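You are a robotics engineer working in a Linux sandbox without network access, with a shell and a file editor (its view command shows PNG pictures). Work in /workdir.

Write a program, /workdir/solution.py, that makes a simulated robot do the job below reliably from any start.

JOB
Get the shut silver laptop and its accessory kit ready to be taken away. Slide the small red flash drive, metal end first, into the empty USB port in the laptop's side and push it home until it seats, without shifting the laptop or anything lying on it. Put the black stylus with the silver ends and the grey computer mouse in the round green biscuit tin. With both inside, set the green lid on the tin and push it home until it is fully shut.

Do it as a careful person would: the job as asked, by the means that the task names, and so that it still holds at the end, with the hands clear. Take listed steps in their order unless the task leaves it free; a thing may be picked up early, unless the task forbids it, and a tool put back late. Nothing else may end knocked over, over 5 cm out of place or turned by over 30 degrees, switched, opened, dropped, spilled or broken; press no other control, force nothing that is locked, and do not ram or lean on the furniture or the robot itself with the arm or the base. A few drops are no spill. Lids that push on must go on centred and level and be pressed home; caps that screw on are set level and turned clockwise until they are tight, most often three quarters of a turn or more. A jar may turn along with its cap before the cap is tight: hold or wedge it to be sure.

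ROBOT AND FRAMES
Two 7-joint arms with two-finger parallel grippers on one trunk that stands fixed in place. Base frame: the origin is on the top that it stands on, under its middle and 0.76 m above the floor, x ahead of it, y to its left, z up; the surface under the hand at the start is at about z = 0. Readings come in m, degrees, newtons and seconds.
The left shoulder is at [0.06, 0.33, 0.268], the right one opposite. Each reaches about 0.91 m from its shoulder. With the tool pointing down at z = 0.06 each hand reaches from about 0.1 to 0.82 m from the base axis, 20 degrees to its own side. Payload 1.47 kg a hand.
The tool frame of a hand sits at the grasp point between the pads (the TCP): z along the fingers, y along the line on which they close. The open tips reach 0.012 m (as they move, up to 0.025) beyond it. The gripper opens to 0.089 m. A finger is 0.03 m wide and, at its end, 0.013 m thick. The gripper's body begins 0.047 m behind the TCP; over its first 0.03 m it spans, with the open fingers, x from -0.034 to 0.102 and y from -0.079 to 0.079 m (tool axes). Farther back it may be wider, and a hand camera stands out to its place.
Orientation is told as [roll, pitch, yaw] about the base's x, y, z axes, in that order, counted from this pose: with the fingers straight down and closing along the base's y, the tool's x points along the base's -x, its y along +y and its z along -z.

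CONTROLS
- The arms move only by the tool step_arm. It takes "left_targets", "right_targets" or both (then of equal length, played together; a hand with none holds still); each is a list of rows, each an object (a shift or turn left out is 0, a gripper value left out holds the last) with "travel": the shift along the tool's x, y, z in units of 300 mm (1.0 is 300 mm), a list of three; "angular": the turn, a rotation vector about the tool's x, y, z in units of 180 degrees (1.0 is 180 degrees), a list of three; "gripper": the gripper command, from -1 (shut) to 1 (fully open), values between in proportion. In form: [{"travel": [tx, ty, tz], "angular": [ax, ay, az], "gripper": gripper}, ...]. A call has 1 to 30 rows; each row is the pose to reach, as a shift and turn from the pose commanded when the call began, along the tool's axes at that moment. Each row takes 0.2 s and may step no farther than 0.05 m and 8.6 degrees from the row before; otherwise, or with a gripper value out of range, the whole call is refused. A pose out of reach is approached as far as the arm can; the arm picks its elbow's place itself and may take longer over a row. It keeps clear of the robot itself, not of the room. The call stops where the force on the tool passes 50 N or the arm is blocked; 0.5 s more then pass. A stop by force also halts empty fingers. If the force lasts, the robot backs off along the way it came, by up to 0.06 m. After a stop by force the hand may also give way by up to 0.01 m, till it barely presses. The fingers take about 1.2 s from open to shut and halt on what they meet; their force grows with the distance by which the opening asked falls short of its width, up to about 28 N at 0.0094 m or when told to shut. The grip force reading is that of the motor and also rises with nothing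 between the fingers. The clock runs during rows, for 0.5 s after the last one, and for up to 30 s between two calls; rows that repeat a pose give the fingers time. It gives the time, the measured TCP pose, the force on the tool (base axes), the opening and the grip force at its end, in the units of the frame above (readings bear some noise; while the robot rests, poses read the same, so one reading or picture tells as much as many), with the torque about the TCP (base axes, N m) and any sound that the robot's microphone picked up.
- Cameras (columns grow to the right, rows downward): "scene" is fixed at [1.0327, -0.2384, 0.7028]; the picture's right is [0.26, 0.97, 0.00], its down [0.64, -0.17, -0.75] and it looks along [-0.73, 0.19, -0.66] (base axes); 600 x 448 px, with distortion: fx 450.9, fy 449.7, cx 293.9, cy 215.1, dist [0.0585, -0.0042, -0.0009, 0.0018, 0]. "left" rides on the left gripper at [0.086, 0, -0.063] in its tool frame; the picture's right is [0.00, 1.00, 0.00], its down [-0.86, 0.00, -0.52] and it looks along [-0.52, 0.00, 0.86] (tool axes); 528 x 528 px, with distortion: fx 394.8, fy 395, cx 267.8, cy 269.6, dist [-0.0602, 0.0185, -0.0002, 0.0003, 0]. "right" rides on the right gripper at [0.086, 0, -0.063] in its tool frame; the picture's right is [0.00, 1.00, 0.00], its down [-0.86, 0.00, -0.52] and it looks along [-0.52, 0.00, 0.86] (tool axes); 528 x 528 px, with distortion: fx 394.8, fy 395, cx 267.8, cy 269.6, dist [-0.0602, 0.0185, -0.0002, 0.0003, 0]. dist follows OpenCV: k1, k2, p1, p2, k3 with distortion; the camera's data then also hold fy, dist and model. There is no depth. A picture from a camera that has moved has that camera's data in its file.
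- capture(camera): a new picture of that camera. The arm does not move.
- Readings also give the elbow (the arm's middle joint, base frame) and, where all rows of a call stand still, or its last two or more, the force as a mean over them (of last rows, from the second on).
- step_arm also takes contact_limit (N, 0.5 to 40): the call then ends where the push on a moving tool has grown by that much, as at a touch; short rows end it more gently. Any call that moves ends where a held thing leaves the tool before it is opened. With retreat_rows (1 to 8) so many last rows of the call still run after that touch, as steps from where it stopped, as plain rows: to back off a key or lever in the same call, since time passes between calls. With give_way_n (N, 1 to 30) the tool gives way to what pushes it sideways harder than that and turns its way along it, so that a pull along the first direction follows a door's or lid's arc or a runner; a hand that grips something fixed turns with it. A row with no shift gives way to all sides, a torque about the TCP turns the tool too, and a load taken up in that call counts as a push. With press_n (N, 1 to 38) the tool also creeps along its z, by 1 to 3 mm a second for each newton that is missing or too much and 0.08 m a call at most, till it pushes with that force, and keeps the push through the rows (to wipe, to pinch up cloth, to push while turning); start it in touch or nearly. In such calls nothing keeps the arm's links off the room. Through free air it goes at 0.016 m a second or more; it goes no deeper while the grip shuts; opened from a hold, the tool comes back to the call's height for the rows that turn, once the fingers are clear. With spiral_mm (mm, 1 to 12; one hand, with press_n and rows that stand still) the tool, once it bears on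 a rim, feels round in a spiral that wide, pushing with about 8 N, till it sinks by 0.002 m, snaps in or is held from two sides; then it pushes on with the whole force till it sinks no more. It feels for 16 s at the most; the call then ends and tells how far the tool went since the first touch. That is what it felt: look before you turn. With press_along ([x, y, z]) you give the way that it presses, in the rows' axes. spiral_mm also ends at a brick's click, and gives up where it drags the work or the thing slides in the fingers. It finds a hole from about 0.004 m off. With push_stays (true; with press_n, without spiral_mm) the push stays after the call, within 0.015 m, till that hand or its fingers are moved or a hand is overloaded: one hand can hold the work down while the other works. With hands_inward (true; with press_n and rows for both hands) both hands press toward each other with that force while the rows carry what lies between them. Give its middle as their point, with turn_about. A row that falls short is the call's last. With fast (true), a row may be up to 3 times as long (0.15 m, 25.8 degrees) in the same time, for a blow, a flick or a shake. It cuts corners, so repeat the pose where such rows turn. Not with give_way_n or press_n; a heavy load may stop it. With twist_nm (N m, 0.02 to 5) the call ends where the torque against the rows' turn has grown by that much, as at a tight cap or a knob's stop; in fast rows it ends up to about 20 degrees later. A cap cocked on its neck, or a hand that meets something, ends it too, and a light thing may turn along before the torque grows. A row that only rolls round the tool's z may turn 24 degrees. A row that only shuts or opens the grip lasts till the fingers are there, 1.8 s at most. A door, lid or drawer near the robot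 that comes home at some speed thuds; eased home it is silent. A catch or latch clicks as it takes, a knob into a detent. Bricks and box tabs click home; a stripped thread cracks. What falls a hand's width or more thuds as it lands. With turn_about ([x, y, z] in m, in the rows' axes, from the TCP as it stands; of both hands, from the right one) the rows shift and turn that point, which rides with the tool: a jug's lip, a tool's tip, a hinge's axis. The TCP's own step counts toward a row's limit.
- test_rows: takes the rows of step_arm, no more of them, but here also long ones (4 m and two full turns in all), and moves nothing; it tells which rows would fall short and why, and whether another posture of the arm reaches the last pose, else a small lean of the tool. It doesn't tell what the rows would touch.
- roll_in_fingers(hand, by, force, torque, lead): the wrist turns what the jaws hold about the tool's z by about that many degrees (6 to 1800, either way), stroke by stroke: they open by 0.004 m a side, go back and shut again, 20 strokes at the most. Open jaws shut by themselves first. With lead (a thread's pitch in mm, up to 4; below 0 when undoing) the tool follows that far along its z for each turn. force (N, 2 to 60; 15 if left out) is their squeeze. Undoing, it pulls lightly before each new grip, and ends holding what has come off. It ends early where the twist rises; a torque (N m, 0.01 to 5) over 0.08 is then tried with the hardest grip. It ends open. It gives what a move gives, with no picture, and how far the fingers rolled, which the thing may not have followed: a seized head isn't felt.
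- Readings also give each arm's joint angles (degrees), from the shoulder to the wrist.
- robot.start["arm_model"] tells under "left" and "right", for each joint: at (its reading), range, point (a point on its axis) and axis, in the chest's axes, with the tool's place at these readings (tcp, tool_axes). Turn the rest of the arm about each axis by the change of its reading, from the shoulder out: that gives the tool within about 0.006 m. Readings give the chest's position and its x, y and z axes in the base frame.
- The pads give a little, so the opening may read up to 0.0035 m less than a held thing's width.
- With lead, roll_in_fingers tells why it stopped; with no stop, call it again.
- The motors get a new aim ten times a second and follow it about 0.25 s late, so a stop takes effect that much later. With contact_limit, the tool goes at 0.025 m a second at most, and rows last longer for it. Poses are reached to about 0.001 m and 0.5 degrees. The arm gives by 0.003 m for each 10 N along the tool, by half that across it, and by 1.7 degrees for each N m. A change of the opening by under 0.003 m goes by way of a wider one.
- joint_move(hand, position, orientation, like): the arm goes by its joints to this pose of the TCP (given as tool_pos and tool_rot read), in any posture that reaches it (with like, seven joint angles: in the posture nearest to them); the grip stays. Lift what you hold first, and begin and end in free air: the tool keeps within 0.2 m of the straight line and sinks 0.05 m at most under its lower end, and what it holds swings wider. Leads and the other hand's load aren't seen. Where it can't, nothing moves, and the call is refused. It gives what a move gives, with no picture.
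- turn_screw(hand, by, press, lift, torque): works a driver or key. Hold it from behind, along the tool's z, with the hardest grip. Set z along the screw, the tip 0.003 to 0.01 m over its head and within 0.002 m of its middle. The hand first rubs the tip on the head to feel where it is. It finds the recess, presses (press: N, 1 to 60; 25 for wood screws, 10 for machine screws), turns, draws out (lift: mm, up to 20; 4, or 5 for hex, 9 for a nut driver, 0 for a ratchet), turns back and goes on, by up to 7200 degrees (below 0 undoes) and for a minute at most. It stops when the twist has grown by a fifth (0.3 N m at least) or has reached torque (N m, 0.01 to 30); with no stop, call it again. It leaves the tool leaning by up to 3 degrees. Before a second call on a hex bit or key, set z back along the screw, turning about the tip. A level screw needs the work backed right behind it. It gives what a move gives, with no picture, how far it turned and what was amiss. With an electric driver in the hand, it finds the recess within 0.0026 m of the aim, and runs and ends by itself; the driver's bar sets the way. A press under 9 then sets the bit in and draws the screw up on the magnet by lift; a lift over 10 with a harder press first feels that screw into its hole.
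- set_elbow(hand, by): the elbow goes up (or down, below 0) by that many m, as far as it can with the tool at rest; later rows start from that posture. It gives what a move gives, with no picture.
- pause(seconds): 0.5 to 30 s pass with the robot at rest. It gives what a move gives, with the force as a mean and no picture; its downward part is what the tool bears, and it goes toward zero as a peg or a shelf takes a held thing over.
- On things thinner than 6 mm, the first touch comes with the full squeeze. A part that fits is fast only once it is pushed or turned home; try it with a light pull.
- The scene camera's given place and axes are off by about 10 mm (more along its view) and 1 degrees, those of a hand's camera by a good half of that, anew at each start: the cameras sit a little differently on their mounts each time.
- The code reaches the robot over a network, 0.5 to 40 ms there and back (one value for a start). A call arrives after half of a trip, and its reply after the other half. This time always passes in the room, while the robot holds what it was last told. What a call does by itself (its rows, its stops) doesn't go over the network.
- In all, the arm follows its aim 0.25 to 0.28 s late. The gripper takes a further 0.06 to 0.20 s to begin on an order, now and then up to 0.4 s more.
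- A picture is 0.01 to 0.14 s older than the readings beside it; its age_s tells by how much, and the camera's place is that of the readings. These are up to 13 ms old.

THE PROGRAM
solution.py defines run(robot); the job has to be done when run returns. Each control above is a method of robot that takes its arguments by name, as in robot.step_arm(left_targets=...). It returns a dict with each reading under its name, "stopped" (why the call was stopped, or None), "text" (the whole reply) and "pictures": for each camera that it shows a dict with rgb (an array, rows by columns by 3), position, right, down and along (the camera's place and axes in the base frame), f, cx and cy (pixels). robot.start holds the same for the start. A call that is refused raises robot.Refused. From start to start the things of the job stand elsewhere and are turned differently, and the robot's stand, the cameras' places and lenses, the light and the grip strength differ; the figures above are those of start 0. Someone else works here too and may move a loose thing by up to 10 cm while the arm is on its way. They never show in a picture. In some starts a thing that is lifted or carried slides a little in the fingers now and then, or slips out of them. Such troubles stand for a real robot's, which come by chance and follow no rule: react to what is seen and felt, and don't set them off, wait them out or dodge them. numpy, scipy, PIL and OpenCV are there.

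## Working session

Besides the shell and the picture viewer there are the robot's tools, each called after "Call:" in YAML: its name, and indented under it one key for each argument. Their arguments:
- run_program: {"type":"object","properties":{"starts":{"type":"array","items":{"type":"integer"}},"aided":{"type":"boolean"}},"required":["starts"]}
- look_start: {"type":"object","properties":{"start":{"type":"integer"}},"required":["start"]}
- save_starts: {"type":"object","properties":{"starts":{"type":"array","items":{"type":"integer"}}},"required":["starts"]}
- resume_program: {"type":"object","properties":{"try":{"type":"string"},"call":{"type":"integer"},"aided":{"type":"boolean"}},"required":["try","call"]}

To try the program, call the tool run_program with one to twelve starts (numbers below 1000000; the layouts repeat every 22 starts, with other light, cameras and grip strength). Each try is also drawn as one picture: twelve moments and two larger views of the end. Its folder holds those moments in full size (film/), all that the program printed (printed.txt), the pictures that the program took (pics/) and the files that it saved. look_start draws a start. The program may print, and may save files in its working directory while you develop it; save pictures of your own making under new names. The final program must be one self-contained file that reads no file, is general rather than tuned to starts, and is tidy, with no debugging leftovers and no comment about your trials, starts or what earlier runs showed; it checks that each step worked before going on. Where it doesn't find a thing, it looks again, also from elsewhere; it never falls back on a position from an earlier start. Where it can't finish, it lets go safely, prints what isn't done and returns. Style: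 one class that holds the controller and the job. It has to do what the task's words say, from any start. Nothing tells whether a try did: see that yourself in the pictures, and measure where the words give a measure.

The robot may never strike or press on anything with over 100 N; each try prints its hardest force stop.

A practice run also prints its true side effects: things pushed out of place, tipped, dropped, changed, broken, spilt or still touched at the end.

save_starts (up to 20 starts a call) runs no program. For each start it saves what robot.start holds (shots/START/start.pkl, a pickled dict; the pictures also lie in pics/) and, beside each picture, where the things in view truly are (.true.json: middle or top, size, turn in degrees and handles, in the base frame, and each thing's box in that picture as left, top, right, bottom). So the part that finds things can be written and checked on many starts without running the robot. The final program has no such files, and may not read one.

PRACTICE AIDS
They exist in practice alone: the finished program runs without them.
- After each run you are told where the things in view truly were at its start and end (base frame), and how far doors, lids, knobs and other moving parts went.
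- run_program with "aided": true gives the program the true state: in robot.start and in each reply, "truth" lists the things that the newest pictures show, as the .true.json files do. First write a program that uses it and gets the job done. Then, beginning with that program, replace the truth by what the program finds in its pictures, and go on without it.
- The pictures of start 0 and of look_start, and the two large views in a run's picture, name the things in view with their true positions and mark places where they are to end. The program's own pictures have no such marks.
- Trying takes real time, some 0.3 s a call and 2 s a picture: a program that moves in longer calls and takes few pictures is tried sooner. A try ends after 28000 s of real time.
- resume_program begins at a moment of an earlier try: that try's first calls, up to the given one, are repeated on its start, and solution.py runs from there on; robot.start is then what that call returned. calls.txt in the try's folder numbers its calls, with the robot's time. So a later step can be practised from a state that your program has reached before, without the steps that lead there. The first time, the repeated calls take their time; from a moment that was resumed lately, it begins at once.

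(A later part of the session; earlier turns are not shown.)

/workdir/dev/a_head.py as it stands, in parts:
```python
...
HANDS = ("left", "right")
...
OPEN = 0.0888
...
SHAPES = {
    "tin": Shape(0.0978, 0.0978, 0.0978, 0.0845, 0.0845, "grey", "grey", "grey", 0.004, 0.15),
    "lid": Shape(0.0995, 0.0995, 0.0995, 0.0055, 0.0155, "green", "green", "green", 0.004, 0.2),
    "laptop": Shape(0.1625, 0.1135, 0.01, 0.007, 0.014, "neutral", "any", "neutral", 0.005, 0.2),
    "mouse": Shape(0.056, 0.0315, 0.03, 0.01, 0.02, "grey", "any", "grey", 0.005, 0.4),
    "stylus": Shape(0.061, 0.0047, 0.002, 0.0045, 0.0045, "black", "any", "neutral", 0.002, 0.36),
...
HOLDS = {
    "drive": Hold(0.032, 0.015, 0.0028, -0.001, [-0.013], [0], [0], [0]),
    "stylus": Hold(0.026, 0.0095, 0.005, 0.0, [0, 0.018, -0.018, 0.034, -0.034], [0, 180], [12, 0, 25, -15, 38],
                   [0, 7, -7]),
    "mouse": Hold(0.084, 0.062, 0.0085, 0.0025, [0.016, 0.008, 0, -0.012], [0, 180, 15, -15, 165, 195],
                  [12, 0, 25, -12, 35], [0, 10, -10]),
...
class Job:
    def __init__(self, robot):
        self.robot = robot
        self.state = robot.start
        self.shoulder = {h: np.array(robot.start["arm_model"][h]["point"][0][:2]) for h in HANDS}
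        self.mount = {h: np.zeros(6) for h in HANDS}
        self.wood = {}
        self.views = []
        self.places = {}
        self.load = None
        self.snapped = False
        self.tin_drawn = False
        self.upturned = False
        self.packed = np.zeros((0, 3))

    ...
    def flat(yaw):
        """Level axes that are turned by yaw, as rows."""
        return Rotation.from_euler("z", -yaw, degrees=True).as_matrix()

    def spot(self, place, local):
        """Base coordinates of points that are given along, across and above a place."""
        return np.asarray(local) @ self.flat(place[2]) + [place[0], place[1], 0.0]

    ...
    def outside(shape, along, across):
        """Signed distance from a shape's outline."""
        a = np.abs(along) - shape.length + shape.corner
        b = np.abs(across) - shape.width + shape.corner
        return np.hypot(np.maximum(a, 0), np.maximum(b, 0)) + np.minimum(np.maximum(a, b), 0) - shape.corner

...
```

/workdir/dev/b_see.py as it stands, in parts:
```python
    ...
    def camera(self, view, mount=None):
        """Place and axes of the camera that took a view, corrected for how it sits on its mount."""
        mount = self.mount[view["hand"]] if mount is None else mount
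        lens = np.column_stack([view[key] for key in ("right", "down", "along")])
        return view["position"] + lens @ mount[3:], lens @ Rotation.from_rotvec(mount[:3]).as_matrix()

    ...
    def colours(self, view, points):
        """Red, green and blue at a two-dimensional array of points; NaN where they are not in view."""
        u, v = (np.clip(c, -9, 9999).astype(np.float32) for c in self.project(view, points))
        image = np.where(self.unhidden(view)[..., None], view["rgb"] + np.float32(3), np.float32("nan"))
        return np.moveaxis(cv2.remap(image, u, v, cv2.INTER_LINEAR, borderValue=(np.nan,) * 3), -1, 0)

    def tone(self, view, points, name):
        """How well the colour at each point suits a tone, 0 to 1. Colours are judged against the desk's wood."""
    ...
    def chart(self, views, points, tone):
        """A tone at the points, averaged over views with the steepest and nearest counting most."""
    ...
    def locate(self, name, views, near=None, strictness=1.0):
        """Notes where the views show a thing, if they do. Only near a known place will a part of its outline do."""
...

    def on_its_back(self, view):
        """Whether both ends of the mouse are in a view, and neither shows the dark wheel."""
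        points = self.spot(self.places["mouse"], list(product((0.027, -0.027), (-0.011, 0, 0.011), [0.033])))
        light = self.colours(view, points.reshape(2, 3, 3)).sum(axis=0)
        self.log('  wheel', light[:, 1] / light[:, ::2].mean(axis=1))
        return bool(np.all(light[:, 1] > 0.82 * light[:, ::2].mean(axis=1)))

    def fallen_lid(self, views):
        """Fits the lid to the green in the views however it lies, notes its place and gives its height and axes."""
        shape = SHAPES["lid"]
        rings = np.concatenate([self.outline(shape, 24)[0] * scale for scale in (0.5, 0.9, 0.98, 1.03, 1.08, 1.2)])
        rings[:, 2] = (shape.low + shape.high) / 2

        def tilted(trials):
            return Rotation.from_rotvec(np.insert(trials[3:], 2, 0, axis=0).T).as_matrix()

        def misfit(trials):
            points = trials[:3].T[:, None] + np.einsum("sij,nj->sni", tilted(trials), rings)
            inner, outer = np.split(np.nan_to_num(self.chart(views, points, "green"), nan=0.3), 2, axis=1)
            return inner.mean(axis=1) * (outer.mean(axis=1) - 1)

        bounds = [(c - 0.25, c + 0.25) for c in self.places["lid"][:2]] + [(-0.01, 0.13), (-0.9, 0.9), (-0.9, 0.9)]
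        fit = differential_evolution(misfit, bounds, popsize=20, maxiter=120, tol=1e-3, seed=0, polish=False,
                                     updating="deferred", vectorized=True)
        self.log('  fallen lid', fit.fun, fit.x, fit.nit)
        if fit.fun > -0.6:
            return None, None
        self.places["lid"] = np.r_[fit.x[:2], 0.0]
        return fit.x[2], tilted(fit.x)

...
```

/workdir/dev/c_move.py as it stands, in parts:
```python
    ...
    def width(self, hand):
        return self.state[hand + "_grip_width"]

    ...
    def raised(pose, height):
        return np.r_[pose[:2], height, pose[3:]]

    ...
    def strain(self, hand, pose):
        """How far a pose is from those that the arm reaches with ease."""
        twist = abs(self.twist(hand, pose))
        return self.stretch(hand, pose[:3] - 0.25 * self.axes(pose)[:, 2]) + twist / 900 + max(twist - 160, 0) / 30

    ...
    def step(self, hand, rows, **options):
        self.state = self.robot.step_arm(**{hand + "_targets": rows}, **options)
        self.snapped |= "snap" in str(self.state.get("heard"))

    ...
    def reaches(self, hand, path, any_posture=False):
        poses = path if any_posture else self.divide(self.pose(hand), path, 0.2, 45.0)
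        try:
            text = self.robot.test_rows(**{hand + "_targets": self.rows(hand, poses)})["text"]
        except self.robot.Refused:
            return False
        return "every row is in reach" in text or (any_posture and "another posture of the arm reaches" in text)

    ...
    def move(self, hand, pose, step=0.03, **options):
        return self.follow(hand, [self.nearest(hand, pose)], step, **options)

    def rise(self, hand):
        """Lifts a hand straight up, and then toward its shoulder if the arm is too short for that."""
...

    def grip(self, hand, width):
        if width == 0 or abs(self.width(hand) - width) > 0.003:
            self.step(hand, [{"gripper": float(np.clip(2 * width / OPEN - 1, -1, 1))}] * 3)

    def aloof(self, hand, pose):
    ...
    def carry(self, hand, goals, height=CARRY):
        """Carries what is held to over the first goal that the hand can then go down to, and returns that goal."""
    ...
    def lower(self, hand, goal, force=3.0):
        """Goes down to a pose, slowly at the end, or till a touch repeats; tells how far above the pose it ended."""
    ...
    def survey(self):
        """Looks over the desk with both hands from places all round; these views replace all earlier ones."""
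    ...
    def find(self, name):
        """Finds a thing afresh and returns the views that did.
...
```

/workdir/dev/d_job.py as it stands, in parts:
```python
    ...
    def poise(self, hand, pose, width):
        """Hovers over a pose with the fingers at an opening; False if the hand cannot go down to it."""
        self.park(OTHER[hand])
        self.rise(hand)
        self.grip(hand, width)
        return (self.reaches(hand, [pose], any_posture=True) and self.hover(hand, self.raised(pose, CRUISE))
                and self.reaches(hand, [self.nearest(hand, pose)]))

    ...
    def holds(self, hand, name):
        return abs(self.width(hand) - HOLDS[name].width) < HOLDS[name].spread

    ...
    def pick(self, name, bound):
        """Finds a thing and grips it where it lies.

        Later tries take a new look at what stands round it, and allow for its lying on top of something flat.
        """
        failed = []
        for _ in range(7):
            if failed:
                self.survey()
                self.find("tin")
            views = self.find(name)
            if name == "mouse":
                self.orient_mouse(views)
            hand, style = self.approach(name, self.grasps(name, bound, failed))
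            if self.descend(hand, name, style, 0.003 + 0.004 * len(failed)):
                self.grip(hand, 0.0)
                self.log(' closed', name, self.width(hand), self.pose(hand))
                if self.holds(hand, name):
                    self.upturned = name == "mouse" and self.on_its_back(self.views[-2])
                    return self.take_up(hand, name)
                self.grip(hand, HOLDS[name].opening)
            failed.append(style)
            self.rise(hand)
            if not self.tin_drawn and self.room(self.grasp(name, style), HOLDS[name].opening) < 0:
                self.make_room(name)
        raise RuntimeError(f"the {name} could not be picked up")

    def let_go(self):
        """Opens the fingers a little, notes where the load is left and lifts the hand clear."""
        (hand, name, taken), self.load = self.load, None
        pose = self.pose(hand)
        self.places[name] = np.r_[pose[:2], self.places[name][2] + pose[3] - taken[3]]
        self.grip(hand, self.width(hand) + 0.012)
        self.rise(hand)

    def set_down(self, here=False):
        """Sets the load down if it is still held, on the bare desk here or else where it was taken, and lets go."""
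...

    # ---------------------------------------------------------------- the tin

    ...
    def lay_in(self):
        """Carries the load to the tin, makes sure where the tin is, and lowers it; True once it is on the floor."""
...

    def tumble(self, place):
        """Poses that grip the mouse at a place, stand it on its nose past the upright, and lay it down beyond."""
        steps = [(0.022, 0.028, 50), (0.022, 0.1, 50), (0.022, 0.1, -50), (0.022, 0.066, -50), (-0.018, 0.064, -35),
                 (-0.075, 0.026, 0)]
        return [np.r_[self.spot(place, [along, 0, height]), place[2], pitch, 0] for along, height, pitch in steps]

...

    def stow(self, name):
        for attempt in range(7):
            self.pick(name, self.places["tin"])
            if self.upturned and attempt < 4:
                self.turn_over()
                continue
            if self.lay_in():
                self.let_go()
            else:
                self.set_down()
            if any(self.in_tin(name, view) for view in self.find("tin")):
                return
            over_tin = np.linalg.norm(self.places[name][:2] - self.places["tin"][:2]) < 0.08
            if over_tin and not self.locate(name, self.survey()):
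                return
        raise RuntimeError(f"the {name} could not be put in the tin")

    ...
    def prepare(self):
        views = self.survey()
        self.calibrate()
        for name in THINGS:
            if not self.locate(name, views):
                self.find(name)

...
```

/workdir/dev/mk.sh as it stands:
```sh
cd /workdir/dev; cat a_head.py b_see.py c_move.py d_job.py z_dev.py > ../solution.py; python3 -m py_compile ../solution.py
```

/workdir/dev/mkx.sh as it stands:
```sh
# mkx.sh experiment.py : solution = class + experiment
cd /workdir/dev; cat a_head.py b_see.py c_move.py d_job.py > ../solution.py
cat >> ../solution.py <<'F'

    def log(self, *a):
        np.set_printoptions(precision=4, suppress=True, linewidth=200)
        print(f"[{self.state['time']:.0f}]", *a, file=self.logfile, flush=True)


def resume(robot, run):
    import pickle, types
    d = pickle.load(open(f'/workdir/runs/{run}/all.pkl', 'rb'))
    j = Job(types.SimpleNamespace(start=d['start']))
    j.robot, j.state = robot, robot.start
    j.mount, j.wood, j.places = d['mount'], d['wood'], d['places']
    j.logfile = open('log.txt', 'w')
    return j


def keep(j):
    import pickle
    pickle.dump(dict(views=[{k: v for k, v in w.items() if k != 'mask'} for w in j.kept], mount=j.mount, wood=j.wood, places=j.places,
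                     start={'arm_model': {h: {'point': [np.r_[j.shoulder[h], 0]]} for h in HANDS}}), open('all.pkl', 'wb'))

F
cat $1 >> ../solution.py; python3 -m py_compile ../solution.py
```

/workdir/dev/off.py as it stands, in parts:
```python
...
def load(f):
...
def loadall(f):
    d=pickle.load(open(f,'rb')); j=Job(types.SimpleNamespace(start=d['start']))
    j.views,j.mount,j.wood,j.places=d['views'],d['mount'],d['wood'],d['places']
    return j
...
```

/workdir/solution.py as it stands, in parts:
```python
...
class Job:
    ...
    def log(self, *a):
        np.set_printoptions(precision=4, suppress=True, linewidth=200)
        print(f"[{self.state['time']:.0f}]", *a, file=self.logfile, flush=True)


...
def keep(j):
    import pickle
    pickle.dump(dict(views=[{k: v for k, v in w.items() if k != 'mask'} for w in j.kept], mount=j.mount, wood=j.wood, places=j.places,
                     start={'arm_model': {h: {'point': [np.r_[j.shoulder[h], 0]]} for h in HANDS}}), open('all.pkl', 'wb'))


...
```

```bash
cd /workdir; grep -v 'locate \|descend' runs/069_*/log.txt | cut -c1-250
```

```text
[72]   widths [19.2376 10.9548]
[82] approach mouse right (0.016, 180, 12, 0) (np.float64(0.04), np.float64(0.5), np.float64(0.023), 0) [ 61. -46. -17. 149. -21.  66.  40.]
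[94]  closed mouse 0.0633 [   0.311    -0.1538    0.0288 -167.8      11.9       0.1   ]
[94]   wheel [0.9533 0.4583]
[94] UPTURNED False
[94] clearings [(array([ 0.2613, -0.6285, 30.    ]), np.float64(0.15), np.float64(1.0)), (array([  0.2353,  -0.6895, 180.    ]), np.float64(0.15), np.float64(1.0)), (array([  0.1156,  -0.6451, 180.    ]), np.float64(0.16), np.float64(1.0))]
[111]   stop right [   0.2708   -0.6264    0.0288 -149.8      11.7       0.2   ] stopped in row 5 (right hand): the force on the tool changed by as much as was asked; the  None
[128]  gripped 0.0633
[135]   stop right [  0.2819  -0.6168   0.0778  30.2    -50.       0.3   ] stopped in row 1 (right hand): the force on the tool changed by as much as was asked; the  None
[136]   stop right [  0.2816  -0.6168   0.0777  30.2    -50.       0.3   ] stopped in row 2 (right hand): the force on the tool changed by as much as was asked; the  None
[136]  stood 0.011700000000000002
[139]  tumbling [  0.2454  -0.6385   0.0642  30.     -34.8     -0.    ] 0.0624 4.9 [-0.4, -0.2, 0.0]
[143]  tumbling [ 0.1962 -0.6676  0.028  30.      0.2     0.    ] 0.062 3.7 [0.7, -0.4, 3.6]
[147] TRUTH {'name': 'computer mouse', 'centre': [0.212, -0.655, 0.018], 'size': [0.063, 0.112, 0.038], 'yaw': 119.0, 'tilt': 175, 'foot_top_z': [-0.006, 0.042]}
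[154]   widths [12.3452 19.1316]
[161] approach mouse right (0.016, 180, 12, 0) (np.float64(0.0), np.float64(0.0), np.float64(0.503), 0) [-46. -24. -12. 133. -18.  72.  99.]
[174]  closed mouse 0.0629 [ 0.204  -0.6579  0.0251 25.8    12.      0.1   ]
[174]   wheel [0.9706 1.0095]
[174] UPTURNED True
[174] clearings [(array([  0.4277,  -0.6385, 180.    ]), np.float64(0.25), np.float64(0.962)), (array([ 0.3664, -0.5871, 90.    ]), np.float64(0.17), np.float64(0.946)), (array([  0.4277,  -0.6385, 210.    ]), np.float64(0.22), np.float64(0.943))]
[207]  gripped 0.0631
[213]   stop right [   0.4051   -0.6395    0.0824 -179.6     -49.8       0.4   ] stopped in row 1 (right hand): the force on the tool changed by as much as was asked; the  None
[215]   stop right [  0.4065  -0.6387   0.0735 179.3    -49.9     -0.5   ] stopped in row 3 (right hand): the force on the tool changed by as much as was asked; the  None
[216]   stop right [  0.4068  -0.6385   0.0733 179.4    -50.4     -0.4   ] stopped in row 2 (right hand): the force on the tool changed by as much as was asked; the  None
[216]  stood 0.007300000000000001
[220]  tumbling [   0.4462   -0.6376    0.0656 -179.8     -34.8       0.    ] 0.0626 6.3 [0.6, 0.6, -0.6]
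[223]  tumbling [   0.5015   -0.6392    0.0264 -179.8      -0.1       0.3   ] 0.0614 4.5 [-0.4, 0.0, -0.7]
[227] TRUTH {'name': 'computer mouse', 'centre': [0.479, -0.637, 0.019], 'size': [0.063, 0.112, 0.038], 'yaw': 90.0, 'tilt': 14, 'foot_top_z': [-0.007, 0.045]}
[231]   widths [10.6356 19.0608]
[237] approach mouse right (0.016, 180, 12, 0) (np.float64(0.07), np.float64(0.8), np.float64(0.53), 0) [-21.   4. -18. 109.  10.  59. -45.]
[250]  closed mouse 0.0629 [   0.497    -0.6364    0.0242 -177.1      12.2      -0.1   ]
[250]   wheel [0.9624 0.8406]
[250] UPTURNED True
[250] clearings [(array([ 0.3664, -0.5871, 90.    ]), np.float64(0.17), np.float64(0.908)), (array([  0.1836,  -0.7104, 180.    ]), np.float64(0.14), np.float64(0.905)), (array([ 0.1836, -0.7104,  0.    ]), np.float64(0.21), np.float64(0.905))]
[266]   stop right [  0.3681  -0.5697   0.0241 -89.6     12.2     -0.3   ] stopped in row 7 (right hand): the force on the tool changed by as much as was asked; the  None
[285]  gripped 0.0626
[292]   stop right [  0.3658  -0.5648   0.078   89.9    -50.1     -0.3   ] stopped in row 1 (right hand): the force on the tool changed by as much as was asked; the  None
[293]   stop right [  0.3658  -0.5649   0.078   89.9    -50.      -0.3   ] stopped in row 3 (right hand): the force on the tool changed by as much as was asked; the  None
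[293]  stood 0.011999999999999997
[296]  tumbling [  0.3679  -0.6059   0.0646  90.1    -34.7      0.2   ] 0.0623 8.0 [0.6, -0.2, -0.2]
[300]  tumbling [ 0.3666 -0.6631  0.0272 90.      0.1     0.    ] 0.0613 7.1 [-0.4, -1.3, 2.6]
[304] TRUTH {'name': 'computer mouse', 'centre': [0.364, -0.648, 0.018], 'size': [0.063, 0.112, 0.038], 'yaw': 179.0, 'tilt': 175, 'foot_top_z': [-0.006, 0.042]}
[308]   widths [11.5291 19.1776]
[312] approach mouse right (0.016, 180, 12, 0) (np.float64(0.02), np.float64(0.2), np.float64(0.513), 0) [-35. -12.  -8. 125. -12.  59.  53.]
[325]  closed mouse 0.0633 [ 0.3655 -0.6559  0.0266 85.6    12.      0.4   ]
[325]   wheel [0.9976 1.1992]
[325] UPTURNED True
[325] clearings [(array([  0.1225,  -0.6845, 180.    ]), np.float64(0.13), np.float64(0.9)), (array([ 0.1836, -0.7104,  0.    ]), np.float64(0.21), np.float64(0.898)), (array([  0.1086,  -0.6057, 210.    ]), np.float64(0.27), np.float64(0.893))]
[341]   stop right [ 0.1098 -0.6866  0.0265  0.     11.9     0.4   ] stopped in row 7 (right hand): the force on the tool changed by as much as was asked; the  None
[360]  gripped 0.0631
[369]   stop right [   0.1003   -0.6844    0.0723 -180.      -50.4      -0.3   ] stopped in row 3 (right hand): the force on the tool changed by as much as was asked; the  None
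[370]   stop right [   0.1004   -0.6842    0.0723 -180.      -50.4      -0.3   ] stopped in row 3 (right hand): the force on the tool changed by as much as was asked; the  None
[370]  stood 0.0063
[374]  tumbling [  0.1418  -0.684    0.0645 179.9    -34.7      0.1   ] 0.0629 6.5 [-1.4, 0.2, 0.2]
[377]  tumbling [  0.1958  -0.6851   0.0259 179.8      0.2      0.2   ] 0.0616 3.7 [0.3, 0.6, -0.1]
[382] TRUTH {'name': 'computer mouse', 'centre': [0.171, -0.687, 0.019], 'size': [0.063, 0.112, 0.038], 'yaw': 90.0, 'tilt': 0, 'foot_top_z': [0.0, 0.038]}
```

View /workdir/runs/069_start1160/film.png

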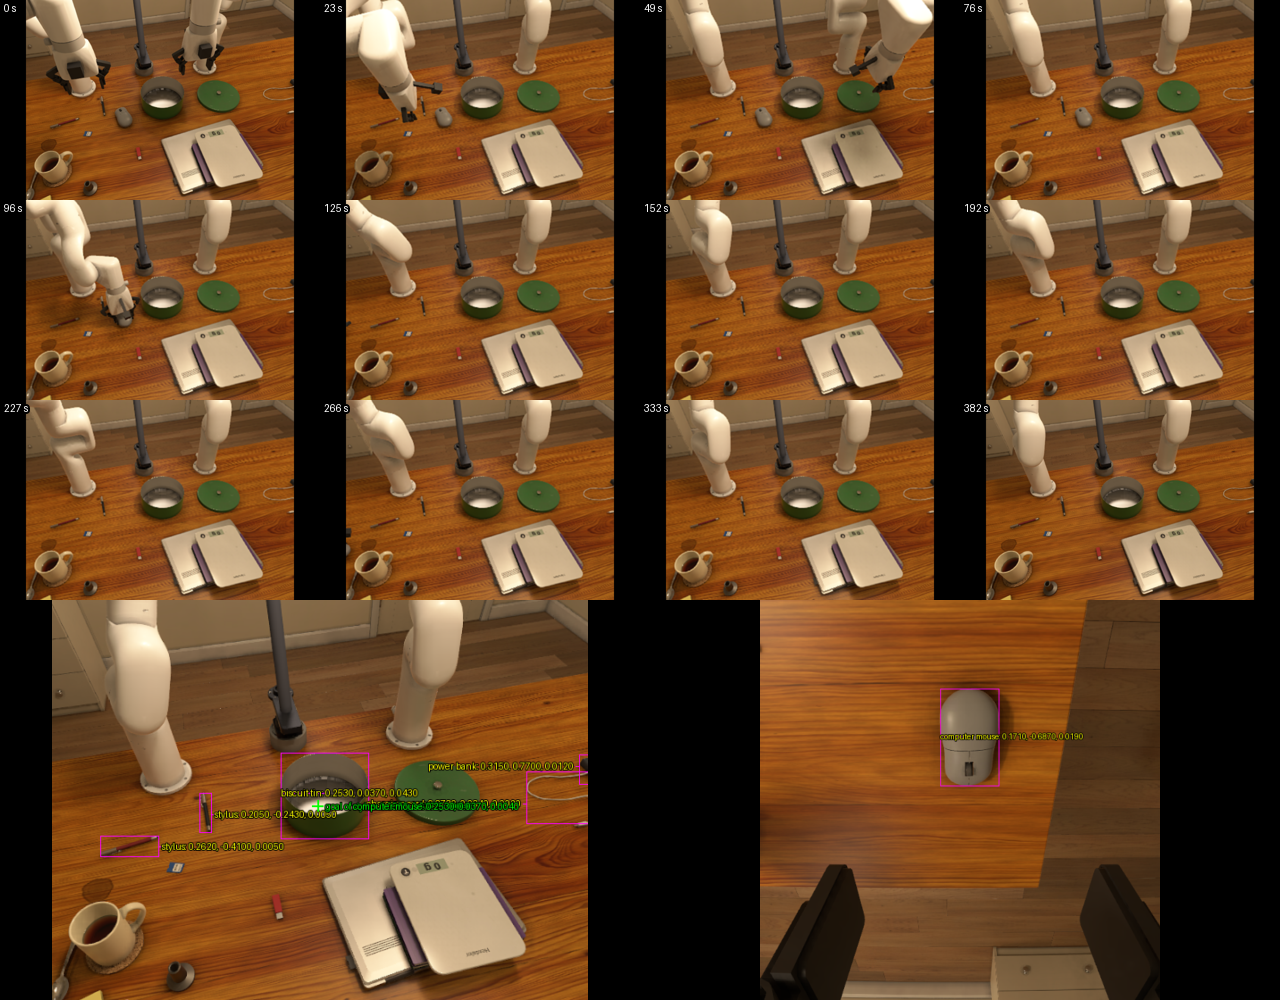

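```bash
cd /workdir/dev; python3 - <<'F'
def sub(f,a,b):
    s=open(f).read(); assert s.count(a)==1,(f,a,s.count(a)); open(f,'w').write(s.replace(a,b))
s=open('b_see.py').read()
a=s.index('    def on_its_back'); b=s.index('    def fallen_lid')
s=s[:a]+'''    def on_its_back(self, views):
        """Whether the mouse is in the views, and its dark wheel in none of them."""
        spots = product((-0.032, -0.024, 0.024, 0.032), np.linspace(-0.009, 0.009, 7), (-0.01, 0, 0.01))
        points = self.spot(self.places["mouse"], [[along, across + aside, 0.033] for along, across, aside in spots])
        light = np.concatenate([self.colours(view, points.reshape(-1, 3, 3)).sum(axis=0) for view in views])
        contrast = light[:, 1] / light[:, ::2].min(axis=1)
        self.log('  wheel', np.nanmin(contrast))
        return np.isfinite(contrast).any() and np.nanmin(contrast) > 0.85

'''+s[b:]
open('b_see.py','w').write(s)
sub('a_head.py','''        self.upturned = False
''','')
sub('d_job.py','''                    self.upturned = name == "mouse" and self.on_its_back(self.views[-2])
''','')
s=open('d_job.py').read()
a=s.index('    def tumble'); b=s.index('            if self.lay_in():')
new='''    def stow(self, name):
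        for _ in range(5):
            if name == "mouse":
                self.right_mouse()
            self.pick(name, self.places["tin"])
'''
s=s[:a]+new+s[b:]
a=s.index('    # ---------------------------------------------------------------- the tin')
s=s[:a]+'''    # ---------------------------------------------------------------- a mouse that has fallen over

    def tumble(self, place):
        """Poses that grip the mouse at a place, stand it on its nose past the upright, and lay it down beyond."""
        steps = [(0.022, 0.028, 50), (0.022, 0.1, 50), (0.022, 0.1, -50), (0.022, 0.066, -50), (-0.018, 0.064, -35),
                 (-0.075, 0.026, 0)]
        return [np.r_[self.spot(place, [along, 0, height]), place[2], pitch, 0] for along, height, pitch in steps]

    def clearings(self, hand):
        """Places in the middle of the desk where it is bare enough for a hand to turn the mouse, the best first."""
        here = self.places["mouse"]
        patch = np.array(list(product(np.linspace(-0.17, 0.17, 18), np.linspace(-0.075, 0.075, 9), [0.0])))
        places = np.array(list(product(np.arange(0.2, 0.55, 0.03), np.arange(-0.45, 0.46, 0.03), range(0, 360, 30))))
        points = np.array([self.spot(place, patch) for place in places])
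        along, across, _ = np.moveaxis((points - [*here[:2], 0]) @ self.flat(here[2]).T, -1, 0)
        bare = self.outside(SHAPES["mouse"], along, across) < 0.01
        for view in self.views:
            bare |= self.tone(view, points, "wood") > 0.9
        costs = 20 * (1 - bare.mean(axis=1)) + np.linalg.norm(places[:, :2] - here[:2], axis=1)
        costs += [max(self.strain(hand, pose) for pose in self.tumble(place)[::3]) for place in places]
        self.log('clearings', hand, [(places[k], round(costs[k], 2), round(bare[k].mean(), 3)) for k in np.argsort(costs)[:2]])
        return places[np.argsort(costs)[:12]]

    def take_to_clearing(self):
        """Moves the mouse to where there is room to turn it over, and returns the hand that can; None if it fails."""
        self.survey()
        self.pick("mouse", self.places["mouse"])
        (hand, name, taken), here = self.load, self.places["mouse"]
        offset = (taken[:3] - [*here[:2], 0]) @ self.flat(here[2]).T
        places = [place for place in self.clearings(hand)
                  if all(self.reaches(hand, [pose], any_posture=True) for pose in self.tumble(place)[::3])]
        goals = [np.r_[self.spot(place, offset), taken[3] + place[2] - here[2], taken[4:]] for place in places]
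        goal = self.carry(hand, goals)
        if goal is None or not self.holds(hand, name) or self.lower(hand, self.raised(goal, goal[2] - 0.001)) > 0.009:
            return self.set_down()
        self.let_go()
        self.places[name] = next(place for place, other in zip(places, goals) if other is goal)
        return hand

    def turn_over(self, hand):
        """Turns the mouse over its nose, which drags on the desk while the body pivots between lightly shut pads."""
        start, lifted, tilted, standing, *laying = self.tumble(self.places["mouse"])
        if (self.poise(hand, start, HOLDS["mouse"].opening) and self.move(hand, lifted)
                and self.lower(hand, start) < 0.004):
            self.grip(hand, 0.0)
            self.log(' gripped', self.width(hand))
            if self.holds(hand, "mouse") and self.move(hand, lifted) and self.move(hand, tilted):
                self.lower(hand, standing, 1.5)
                self.log(' stood', self.pose(hand)[2])
                self.squeeze(hand, self.width(hand) - 0.003)
                for pose in laying:
                    self.move(hand, pose, 0.005, contact_limit=8.0)
                    self.log(' tumbling', self.pose(hand), self.width(hand), self.state[hand + '_grip_force'], self.state[hand + '_ft_force'])
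            self.grip(hand, HOLDS["mouse"].opening)
        self.rise(hand)

    def right_mouse(self):
        for _ in range(3):
            if not self.on_its_back(self.find("mouse")):
                return
            hand = self.take_to_clearing()
            if hand:
                self.turn_over(hand)

'''+s[a:]
open('d_job.py','w').write(s)
sub('c_move.py','''    def grip(self, hand, width):
        if width == 0 or abs(self.width(hand) - width) > 0.003:
            self.step(hand, [{"gripper": float(np.clip(2 * width / OPEN - 1, -1, 1))}] * 3)
''','''    def squeeze(self, hand, width):
        self.step(hand, [{"gripper": float(np.clip(2 * width / OPEN - 1, -1, 1))}] * 3)

    def grip(self, hand, width):
        if width == 0 or abs(self.width(hand) - width) > 0.003:
            self.squeeze(hand, width)
''')
F
cat > e40.py <<'F'
from off import *
j=loadall('/workdir/runs/059_start1156/all.pkl'); got=[]
Job.log=lambda self,*a: got.append(a)
def val(j,V):
    j.on_its_back(V); return got[-1][1]
res=[]
for name,v,p,j.mount,j.wood in pickle.load(open('/tmp/mice.pkl','rb')):
    v.pop('mask'); j.places['mouse']=p; res.append(val(j,[v]))
print('upright top',np.sort(res)[-12:])
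for s in sorted(glob.glob('/workdir/runs/06[79]_*')):
    j=loadall(s+'/all.pkl')
    print(s[-14:],[(round(v['pose'][2],2),round(float(val(j,[v])),2)) for v in j.views[14:] if v['pose'][2]>0.14 and v['width']>0.08 and j.locate('mouse',[v])])
seen=set(); tiles=[]
for f in sorted(glob.glob('/workdir/runs/0[345]*/all.pkl'))[::-1]:
    s=int(f.split('start')[1].split('/')[0])%22
    if s in seen: continue
    j=loadall(f); j.views=j.views[:14]
    if not (len(j.views)==14 and j.locate('mouse',j.views)): continue
    seen.add(s); w=val(j,j.views); t=time.time()
    best=[(j.clearings(h)[0],got[-1][2][0][1:]) for h in HANDS]
    print(s,round(float(w),2),[(b[0].round(2).tolist(),[float(x) for x in b[1]]) for b in best],round(time.time()-t),flush=True)
    g=np.stack(np.meshgrid(np.arange(-0.1,0.8,0.005),np.arange(-0.75,0.75,0.005),[0.0],indexing='ij'),-1)[:,:,0]
    tot=np.zeros(g.shape); W=np.zeros(g.shape[:2])+1e-12
    for v in j.views:
        c=np.moveaxis(j.colours(v,g),0,-1); ray=g-j.camera(v)[0]
        sh=np.isfinite(c[...,0])*ray[...,2]**4/np.einsum('...i,...i',ray,ray)**3
        tot+=sh[...,None]*np.nan_to_num(c); W+=sh
    im=(tot/W[...,None]).clip(0,255).astype(np.uint8).copy()
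    for b,col in zip(best,((0,255,255),(255,255,0))):
        q=j.spot(b[0],[[-.17,-.075,0],[.17,-.075,0],[.17,.075,0],[-.17,.075,0]])
        cv2.polylines(im,[np.int32((q[:,1::-1]+[0.75,0.1])/0.005)],True,col,1)
    tiles.append(im)
while len(tiles)%5: tiles.append(tiles[0]*0)
cv2.imwrite('m.png',np.vstack([np.hstack(tiles[i:i+5]) for i in range(0,len(tiles),5)])[...,::-1])
F
python3 e40.py
```

```text
upright top [0.49 0.49 0.49 0.5  0.5  0.5  0.51 0.51 0.52 0.53 0.53 0.54]
/067_start1160 [(np.float64(0.3), 0.99), (np.float64(0.14), 1.01)]
/067_start1182 [(np.float64(0.3), 1.06), (np.float64(0.14), 1.07), (np.float64(0.3), 1.03), (np.float64(0.15), 1.09), (np.float64(0.3), 1.01), (np.float64(0.3), 0.98), (np.float64(0.15), 0.96)]
/069_start1160 [(np.float64(0.3), 0.47), (np.float64(0.14), 0.42), (np.float64(0.3), 1.03), (np.float64(0.15), 1.04), (np.float64(0.3), 0.38), (np.float64(0.15), 0.29), (np.float64(0.3), 0.99), (np.float64(0.15), 0.99)]
17 0.28 [([0.44, 0.06, 180.0], [0.69, 1.0]), ([0.23, -0.45, 60.0], [0.56, 1.0])] 4
16 0.26 [([0.2, -0.15, 150.0], [0.65, 0.988]), ([0.38, -0.21, 150.0], [0.31, 1.0])] 3
15 0.33 [([0.41, 0.45, 270.0], [0.85, 1.0]), ([0.32, -0.21, 120.0], [0.44, 1.0])] 3
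14 0.19 [([0.38, 0.06, 120.0], [0.58, 1.0]), ([0.35, -0.42, 90.0], [0.49, 1.0])] 3
13 0.29 [([0.32, -0.0, 30.0], [0.45, 1.0]), ([0.35, -0.36, 90.0], [0.43, 1.0])] 4
12 0.24 [([0.5, 0.3, 90.0], [1.07, 1.0]), ([0.44, -0.42, 90.0], [0.48, 1.0])] 4
4 0.22 [([0.41, -0.15, 30.0], [1.0, 0.988]), ([0.44, -0.21, 270.0], [0.22, 1.0])] 4
5 0.2 [([0.2, -0.15, 150.0], [0.85, 0.981]), ([0.47, -0.18, 180.0], [0.3, 1.0])] 4
11 0.31 [([0.23, -0.0, 180.0], [0.38, 1.0]), ([0.23, -0.0, 180.0], [0.38, 1.0])] 4
10 0.47 [([0.35, 0.03, 90.0], [0.66, 0.994]), ([0.35, -0.03, 270.0], [0.63, 0.994])] 4
9 0.31 [([0.2, -0.12, 180.0], [0.67, 0.994]), ([0.35, -0.18, 120.0], [0.43, 1.0])] 4
8 0.21 [([0.41, 0.42, 150.0], [0.92, 1.0]), ([0.2, -0.21, 150.0], [0.32, 1.0])] 3
7 0.42 [([0.2, -0.12, 150.0], [0.55, 0.994]), ([0.2, -0.12, 150.0], [0.52, 0.994])] 3
6 0.26 [([0.35, -0.0, 210.0], [0.46, 1.0]), ([0.35, -0.33, 90.0], [0.4, 1.0])] 3
3 0.21 [([0.41, -0.09, 60.0], [0.93, 0.981]), ([0.35, -0.42, 90.0], [0.5, 1.0])] 3
2 0.23 [([0.2, -0.09, 150.0], [0.47, 0.994]), ([0.2, -0.09, 150.0], [0.46, 0.994])] 3
1 0.27 [([0.5, 0.3, 90.0], [1.06, 1.0]), ([0.26, -0.42, 240.0], [0.38, 1.0])] 3
0 0.36 [([0.5, 0.42, 270.0], [0.9, 1.0]), ([0.23, -0.39, 240.0], [0.54, 1.0])] 3
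21 0.43 [([0.2, -0.12, 180.0], [0.56, 1.0]), ([0.38, -0.12, 180.0], [0.57, 1.0])] 4
20 0.3 [([0.35, -0.06, 90.0], [0.47, 1.0]), ([0.41, -0.18, 120.0], [0.19, 1.0])] 3
18 0.31 [([0.2, -0.15, 150.0], [0.52, 0.994]), ([0.38, -0.18, 120.0], [0.4, 1.0])] 3
19 0.12 [([0.2, -0.15, 150.0], [0.34, 1.0]), ([0.2, -0.15, 150.0], [0.26, 1.0])] 4
```

View /workdir/dev/m.png

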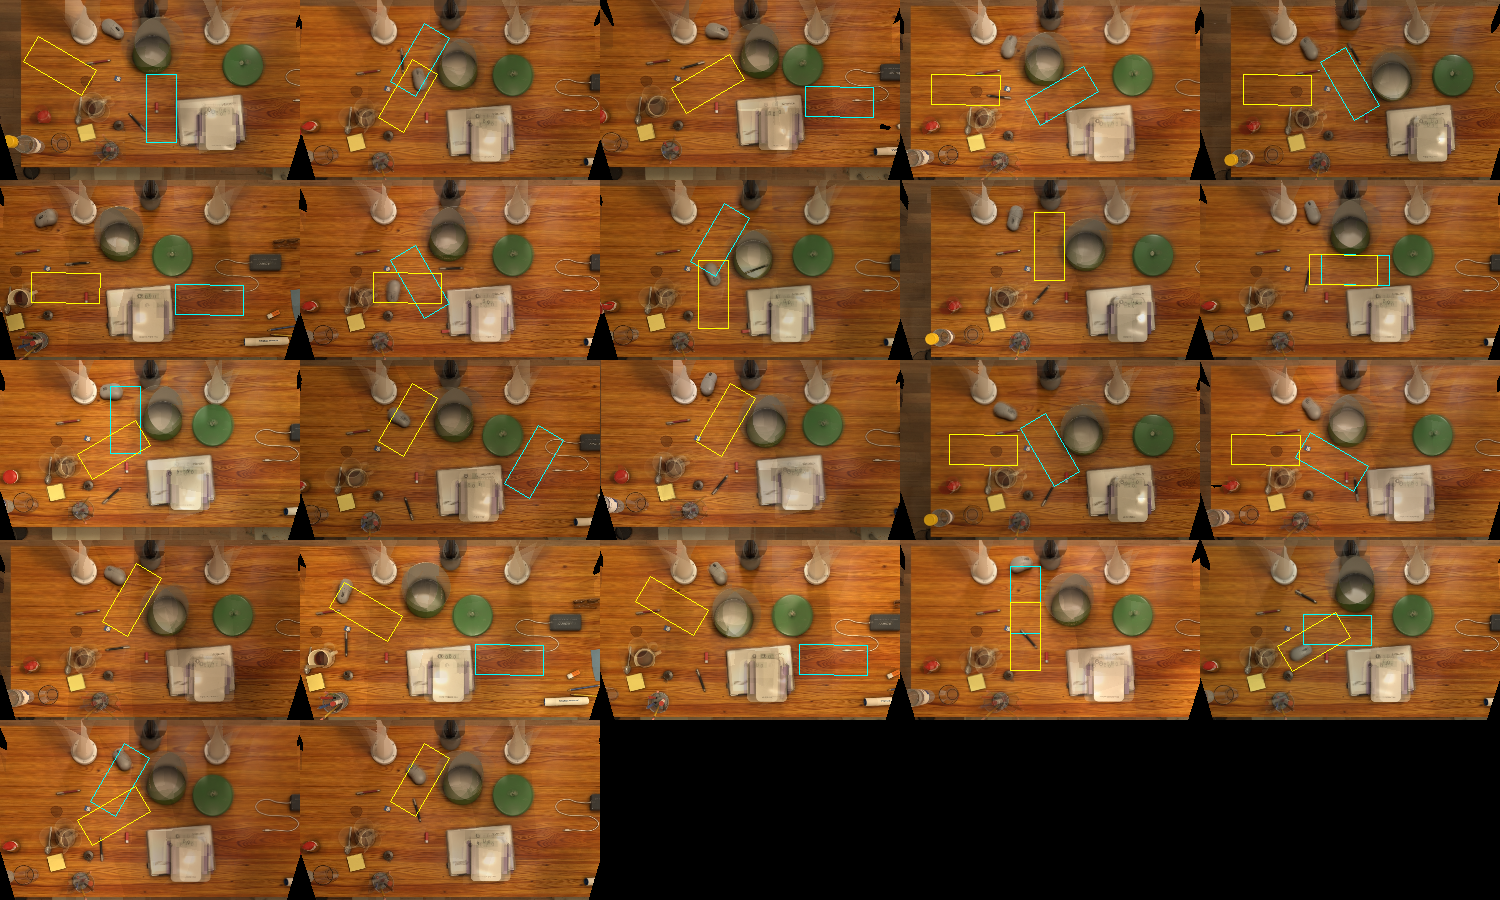

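```bash
cd /workdir/dev; python3 - <<'F'
s=open('d_job.py').read()
a=s.index('    def clearings'); b=s.index('    def take_to_clearing')
s=s[:a]+'''    def clearings(self, hand):
        """Places in the middle of the desk where it is bare enough for a hand to turn the mouse, the best first."""
        here, cell = self.places["mouse"], 0.004
        grid = np.moveaxis(np.mgrid[0:0.7:cell, -0.6:0.6:cell, 0:1], 0, -1)[:, :, 0]
        along, across, _ = np.moveaxis((grid - [*here[:2], 0]) @ self.flat(here[2]).T, -1, 0)
        bare = (self.chart(self.views, grid, "wood") > 0.4) | (self.outside(SHAPES["mouse"], along, across) < 0.025)
        room = ndimage.distance_transform_edt(bare, cell)
        self.bare = bare  # DEV
        track = np.linspace([-0.1, 0, 0], [0.1, 0, 0], 11)
        places = np.array(list(product(np.arange(0.2, 0.55, 0.03), np.arange(-0.45, 0.46, 0.03), range(0, 360, 30))))
        costs = []
        for place in places:
            rows, columns, _ = ((self.spot(place, track) - grid[0, 0]) / cell).astype(int).T
            costs.append(30 * max(0.095 - room[rows, columns].min(), 0) + np.linalg.norm(place[:2] - here[:2])
                         + max(self.strain(hand, pose) for pose in self.tumble(place)[::3]))
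        self.log('clearings', hand, [(places[k], round(costs[k], 2), round(room[tuple(((self.spot(places[k], track) - grid[0, 0]) / cell).astype(int).T[:2])].min(), 3)) for k in np.argsort(costs)[:2]])
        return places[np.argsort(costs)[:12]]

'''+s[b:]
open('d_job.py','w').write(s)
s=open('e40.py').read()
a=s.index('res=[]'); b=s.index('seen=set()')
s=s[:a]+s[b:]
s=s.replace("    for b,col in","    sub=cv2.resize(j.bare.astype(np.uint8),(240,140),interpolation=cv2.INTER_NEAREST)==0; im[20:160,30:270][sub]//=2; im[20:160,30:270,2][sub]=200\n    for b,col in")
open('e40.py','w').write(s)
F
python3 e40.py
```

```text
17 0.28 [([0.35, -0.0, 90.0], [1.5, 0.063]), ([0.2, -0.45, 210.0], [0.58, 0.106])] 2
16 0.26 [([0.23, -0.15, 180.0], [1.45, 0.078]), ([0.38, -0.21, 150.0], [0.8, 0.079])] 2
15 0.33 [([0.23, -0.15, 180.0], [1.71, 0.072]), ([0.35, -0.24, 120.0], [0.64, 0.089])] 2
14 0.19 [([0.26, 0.18, 210.0], [1.68, 0.061]), ([0.26, -0.45, 210.0], [1.48, 0.066])] 2
13 0.29 [([0.26, -0.03, 30.0], [0.99, 0.082]), ([0.2, -0.45, 210.0], [0.53, 0.096])] 2
12 0.24 [([0.53, 0.42, 270.0], [2.04, 0.068]), ([0.53, -0.42, 210.0], [1.28, 0.075])] 2
4 0.22 [([0.32, -0.21, 0.0], [1.91, 0.086]), ([0.47, -0.21, 180.0], [0.85, 0.076])] 2
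5 0.2 [([0.23, -0.15, 150.0], [1.38, 0.07]), ([0.38, -0.21, 150.0], [0.69, 0.08])] 2
11 0.31 [([0.26, -0.03, 30.0], [0.93, 0.085]), ([0.2, -0.45, 210.0], [0.57, 0.096])] 2
10 0.47 [([0.35, 0.06, 90.0], [1.51, 0.063]), ([0.35, 0.06, 270.0], [1.58, 0.063])] 2
9 0.31 [([0.29, -0.18, 150.0], [1.45, 0.094]), ([0.29, -0.18, 150.0], [0.47, 0.094])] 2
8 0.21 [([0.2, -0.21, 150.0], [1.05, 0.096]), ([0.2, -0.21, 150.0], [0.32, 0.096])] 2
7 0.42 [([0.2, -0.12, 150.0], [1.0, 0.076]), ([0.2, -0.12, 150.0], [0.97, 0.076])] 3
6 0.26 [([0.29, -0.03, 30.0], [1.08, 0.077]), ([0.29, -0.42, 240.0], [0.45, 0.099])] 2
3 0.21 [([0.35, 0.12, 300.0], [1.86, 0.068]), ([0.35, -0.42, 90.0], [1.07, 0.076])] 3
2 0.23 [([0.23, -0.09, 180.0], [0.93, 0.076]), ([0.23, -0.09, 180.0], [0.97, 0.076])] 2
1 0.27 [([0.2, 0.36, 270.0], [2.15, 0.063]), ([0.2, -0.45, 60.0], [0.35, 0.095])] 2
0 0.36 [([0.26, 0.06, 180.0], [2.03, 0.044]), ([0.2, -0.39, 240.0], [1.3, 0.07])] 2
21 0.43 [([0.32, -0.03, 30.0], [1.43, 0.064]), ([0.35, -0.42, 90.0], [1.18, 0.076])] 2
20 0.3 [([0.32, -0.03, 60.0], [1.66, 0.059]), ([0.47, -0.21, 180.0], [0.93, 0.072])] 2
18 0.31 [([0.23, -0.18, 180.0], [1.39, 0.094]), ([0.32, -0.18, 150.0], [0.77, 0.084])] 2
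19 0.12 [([0.38, 0.09, 90.0], [1.78, 0.052]), ([0.2, -0.21, 150.0], [1.3, 0.062])] 2
```

View /workdir/dev/m.png

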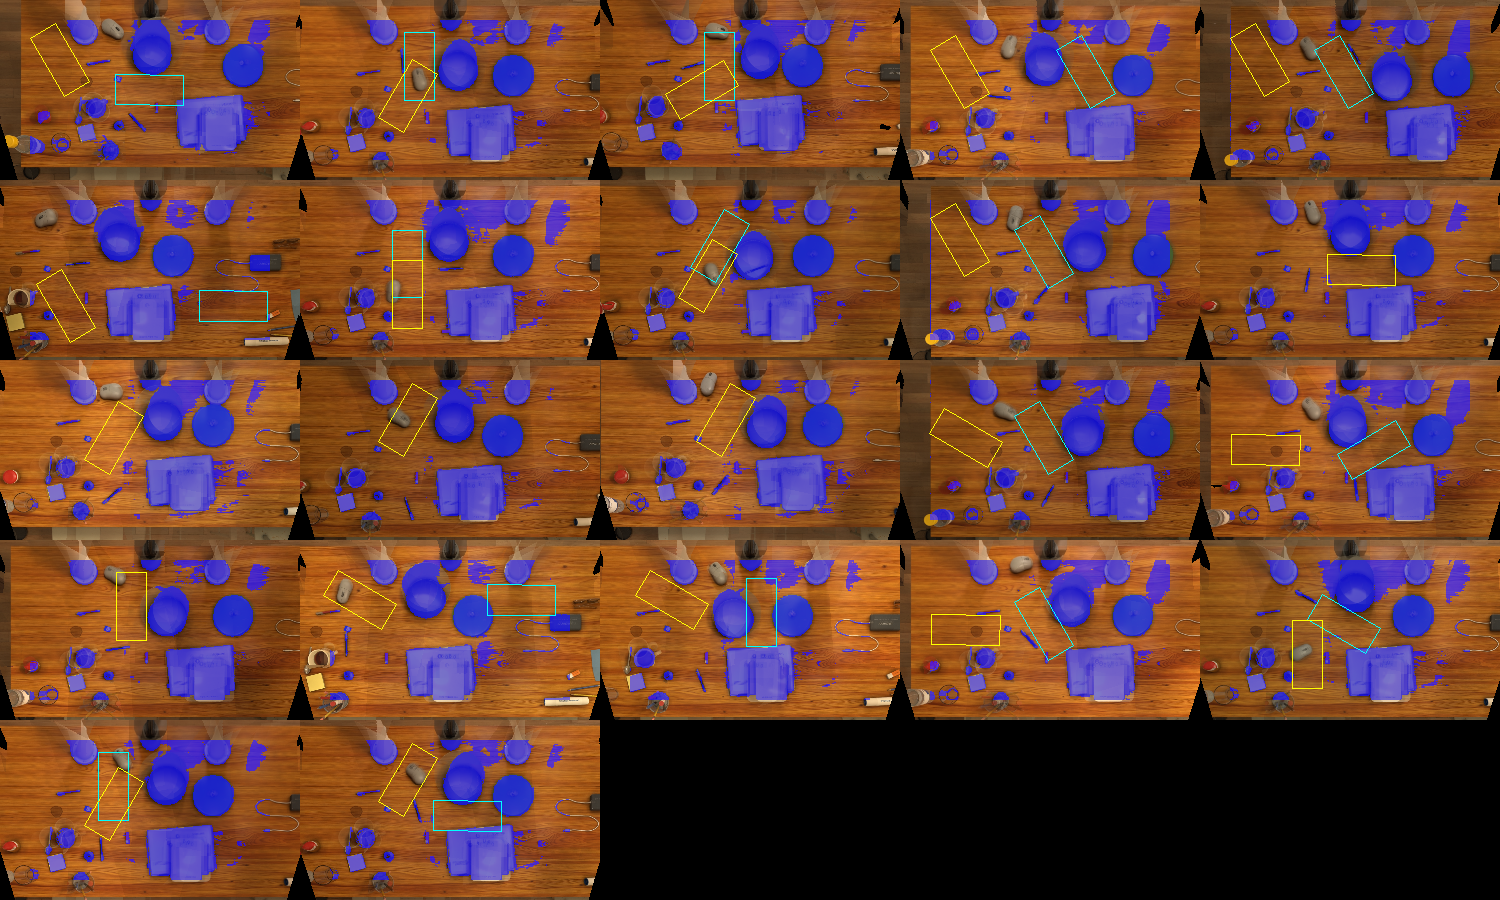

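```bash
cd /workdir/dev; python3 - <<'F'
s=open('d_job.py').read()
a=s.index('    def clearings'); b=s.index('    def turn_over')
s=s[:a]+'''    def clearings(self):
        """Hands and places in the middle of the desk with room for turning the mouse over, the best first."""
        here, cell = self.places["mouse"], 0.004
        grid = np.moveaxis(np.mgrid[0:0.7:cell, -0.6:0.6:cell, 0:1], 0, -1)[:, :, 0]
        along, across, _ = np.moveaxis((grid - [*here[:2], 0]) @ self.flat(here[2]).T, -1, 0)
        bare = (self.chart(self.views, grid, "wood") > 0.4) | (self.outside(SHAPES["mouse"], along, across) < 0.025)
        room = ndimage.distance_transform_edt(bare, cell)
        track, options = np.linspace([-0.1, 0, 0], [0.1, 0, 0], 11), []
        for place in product(np.arange(0.2, 0.55, 0.03), np.arange(-0.39, 0.4, 0.03), range(0, 360, 30)):
            rows, columns, _ = ((self.spot(place, track) - grid[0, 0]) / cell).astype(int).T
            cost = 30 * max(0.095 - room[rows, columns].min(), 0) + np.linalg.norm(place[:2] - here[:2])
            poses = self.tumble(place)[::3]
            options += [(cost + max(self.strain(hand, pose) for pose in poses), hand, place) for hand in HANDS]
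        self.log('clearings', np.round([(o[0], *o[2]) for o in sorted(options)[:2]], 2).tolist(), min(options)[1])
        return [(hand, np.array(place)) for _, hand, place in sorted(options)[:12]]

    def take_to_clearing(self):
        """Moves the mouse to where there is room to turn it over, and returns the hand for that; None if it fails."""
        self.survey()
        options = self.clearings()
        self.pick("mouse", options[0][1])
        (hand, name, taken), here = self.load, self.places["mouse"]
        offset = (taken[:3] - [*here[:2], 0]) @ self.flat(here[2]).T
        goals = [np.r_[self.spot(place, offset), taken[3] + place[2] - here[2], taken[4:]] for _, place in options]
        goal = self.carry(hand, goals)
        if goal is None or not self.holds(hand, name) or self.lower(hand, self.raised(goal, goal[2] - 0.001)) > 0.009:
            return self.set_down()
        self.let_go()
        hand, self.places[name] = next(option for option, other in zip(options, goals) if other is goal)
        return hand

'''+s[b:]
open('d_job.py','w').write(s)
F
cat > x48.py <<'F'

def truth(robot, cams=('right', 'left', 'scene')):
    for cam in cams:
        for t in robot.capture(camera=cam)['truth']:
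            if t['name'] == 'computer mouse':
                return t['centre'], t['tilt']


def run(robot):
    import traceback
    j = Job(robot)
    j.logfile = open('log.txt', 'w')
    try:
        j.prepare()
        j.stow('stylus')
        j.find('mouse')
        home = j.places['mouse'].copy()
        hand = j.take_to_clearing()
        if hand:
            j.turn_over(hand)
        j.log('TRUTH', truth(robot))
        j.stow('mouse')
        j.log('TRUTH', truth(robot))
    except Exception:
        traceback.print_exc(file=j.logfile)
    keep(j)
F
sh mkx.sh x48.py
```

```text
(no output)
```

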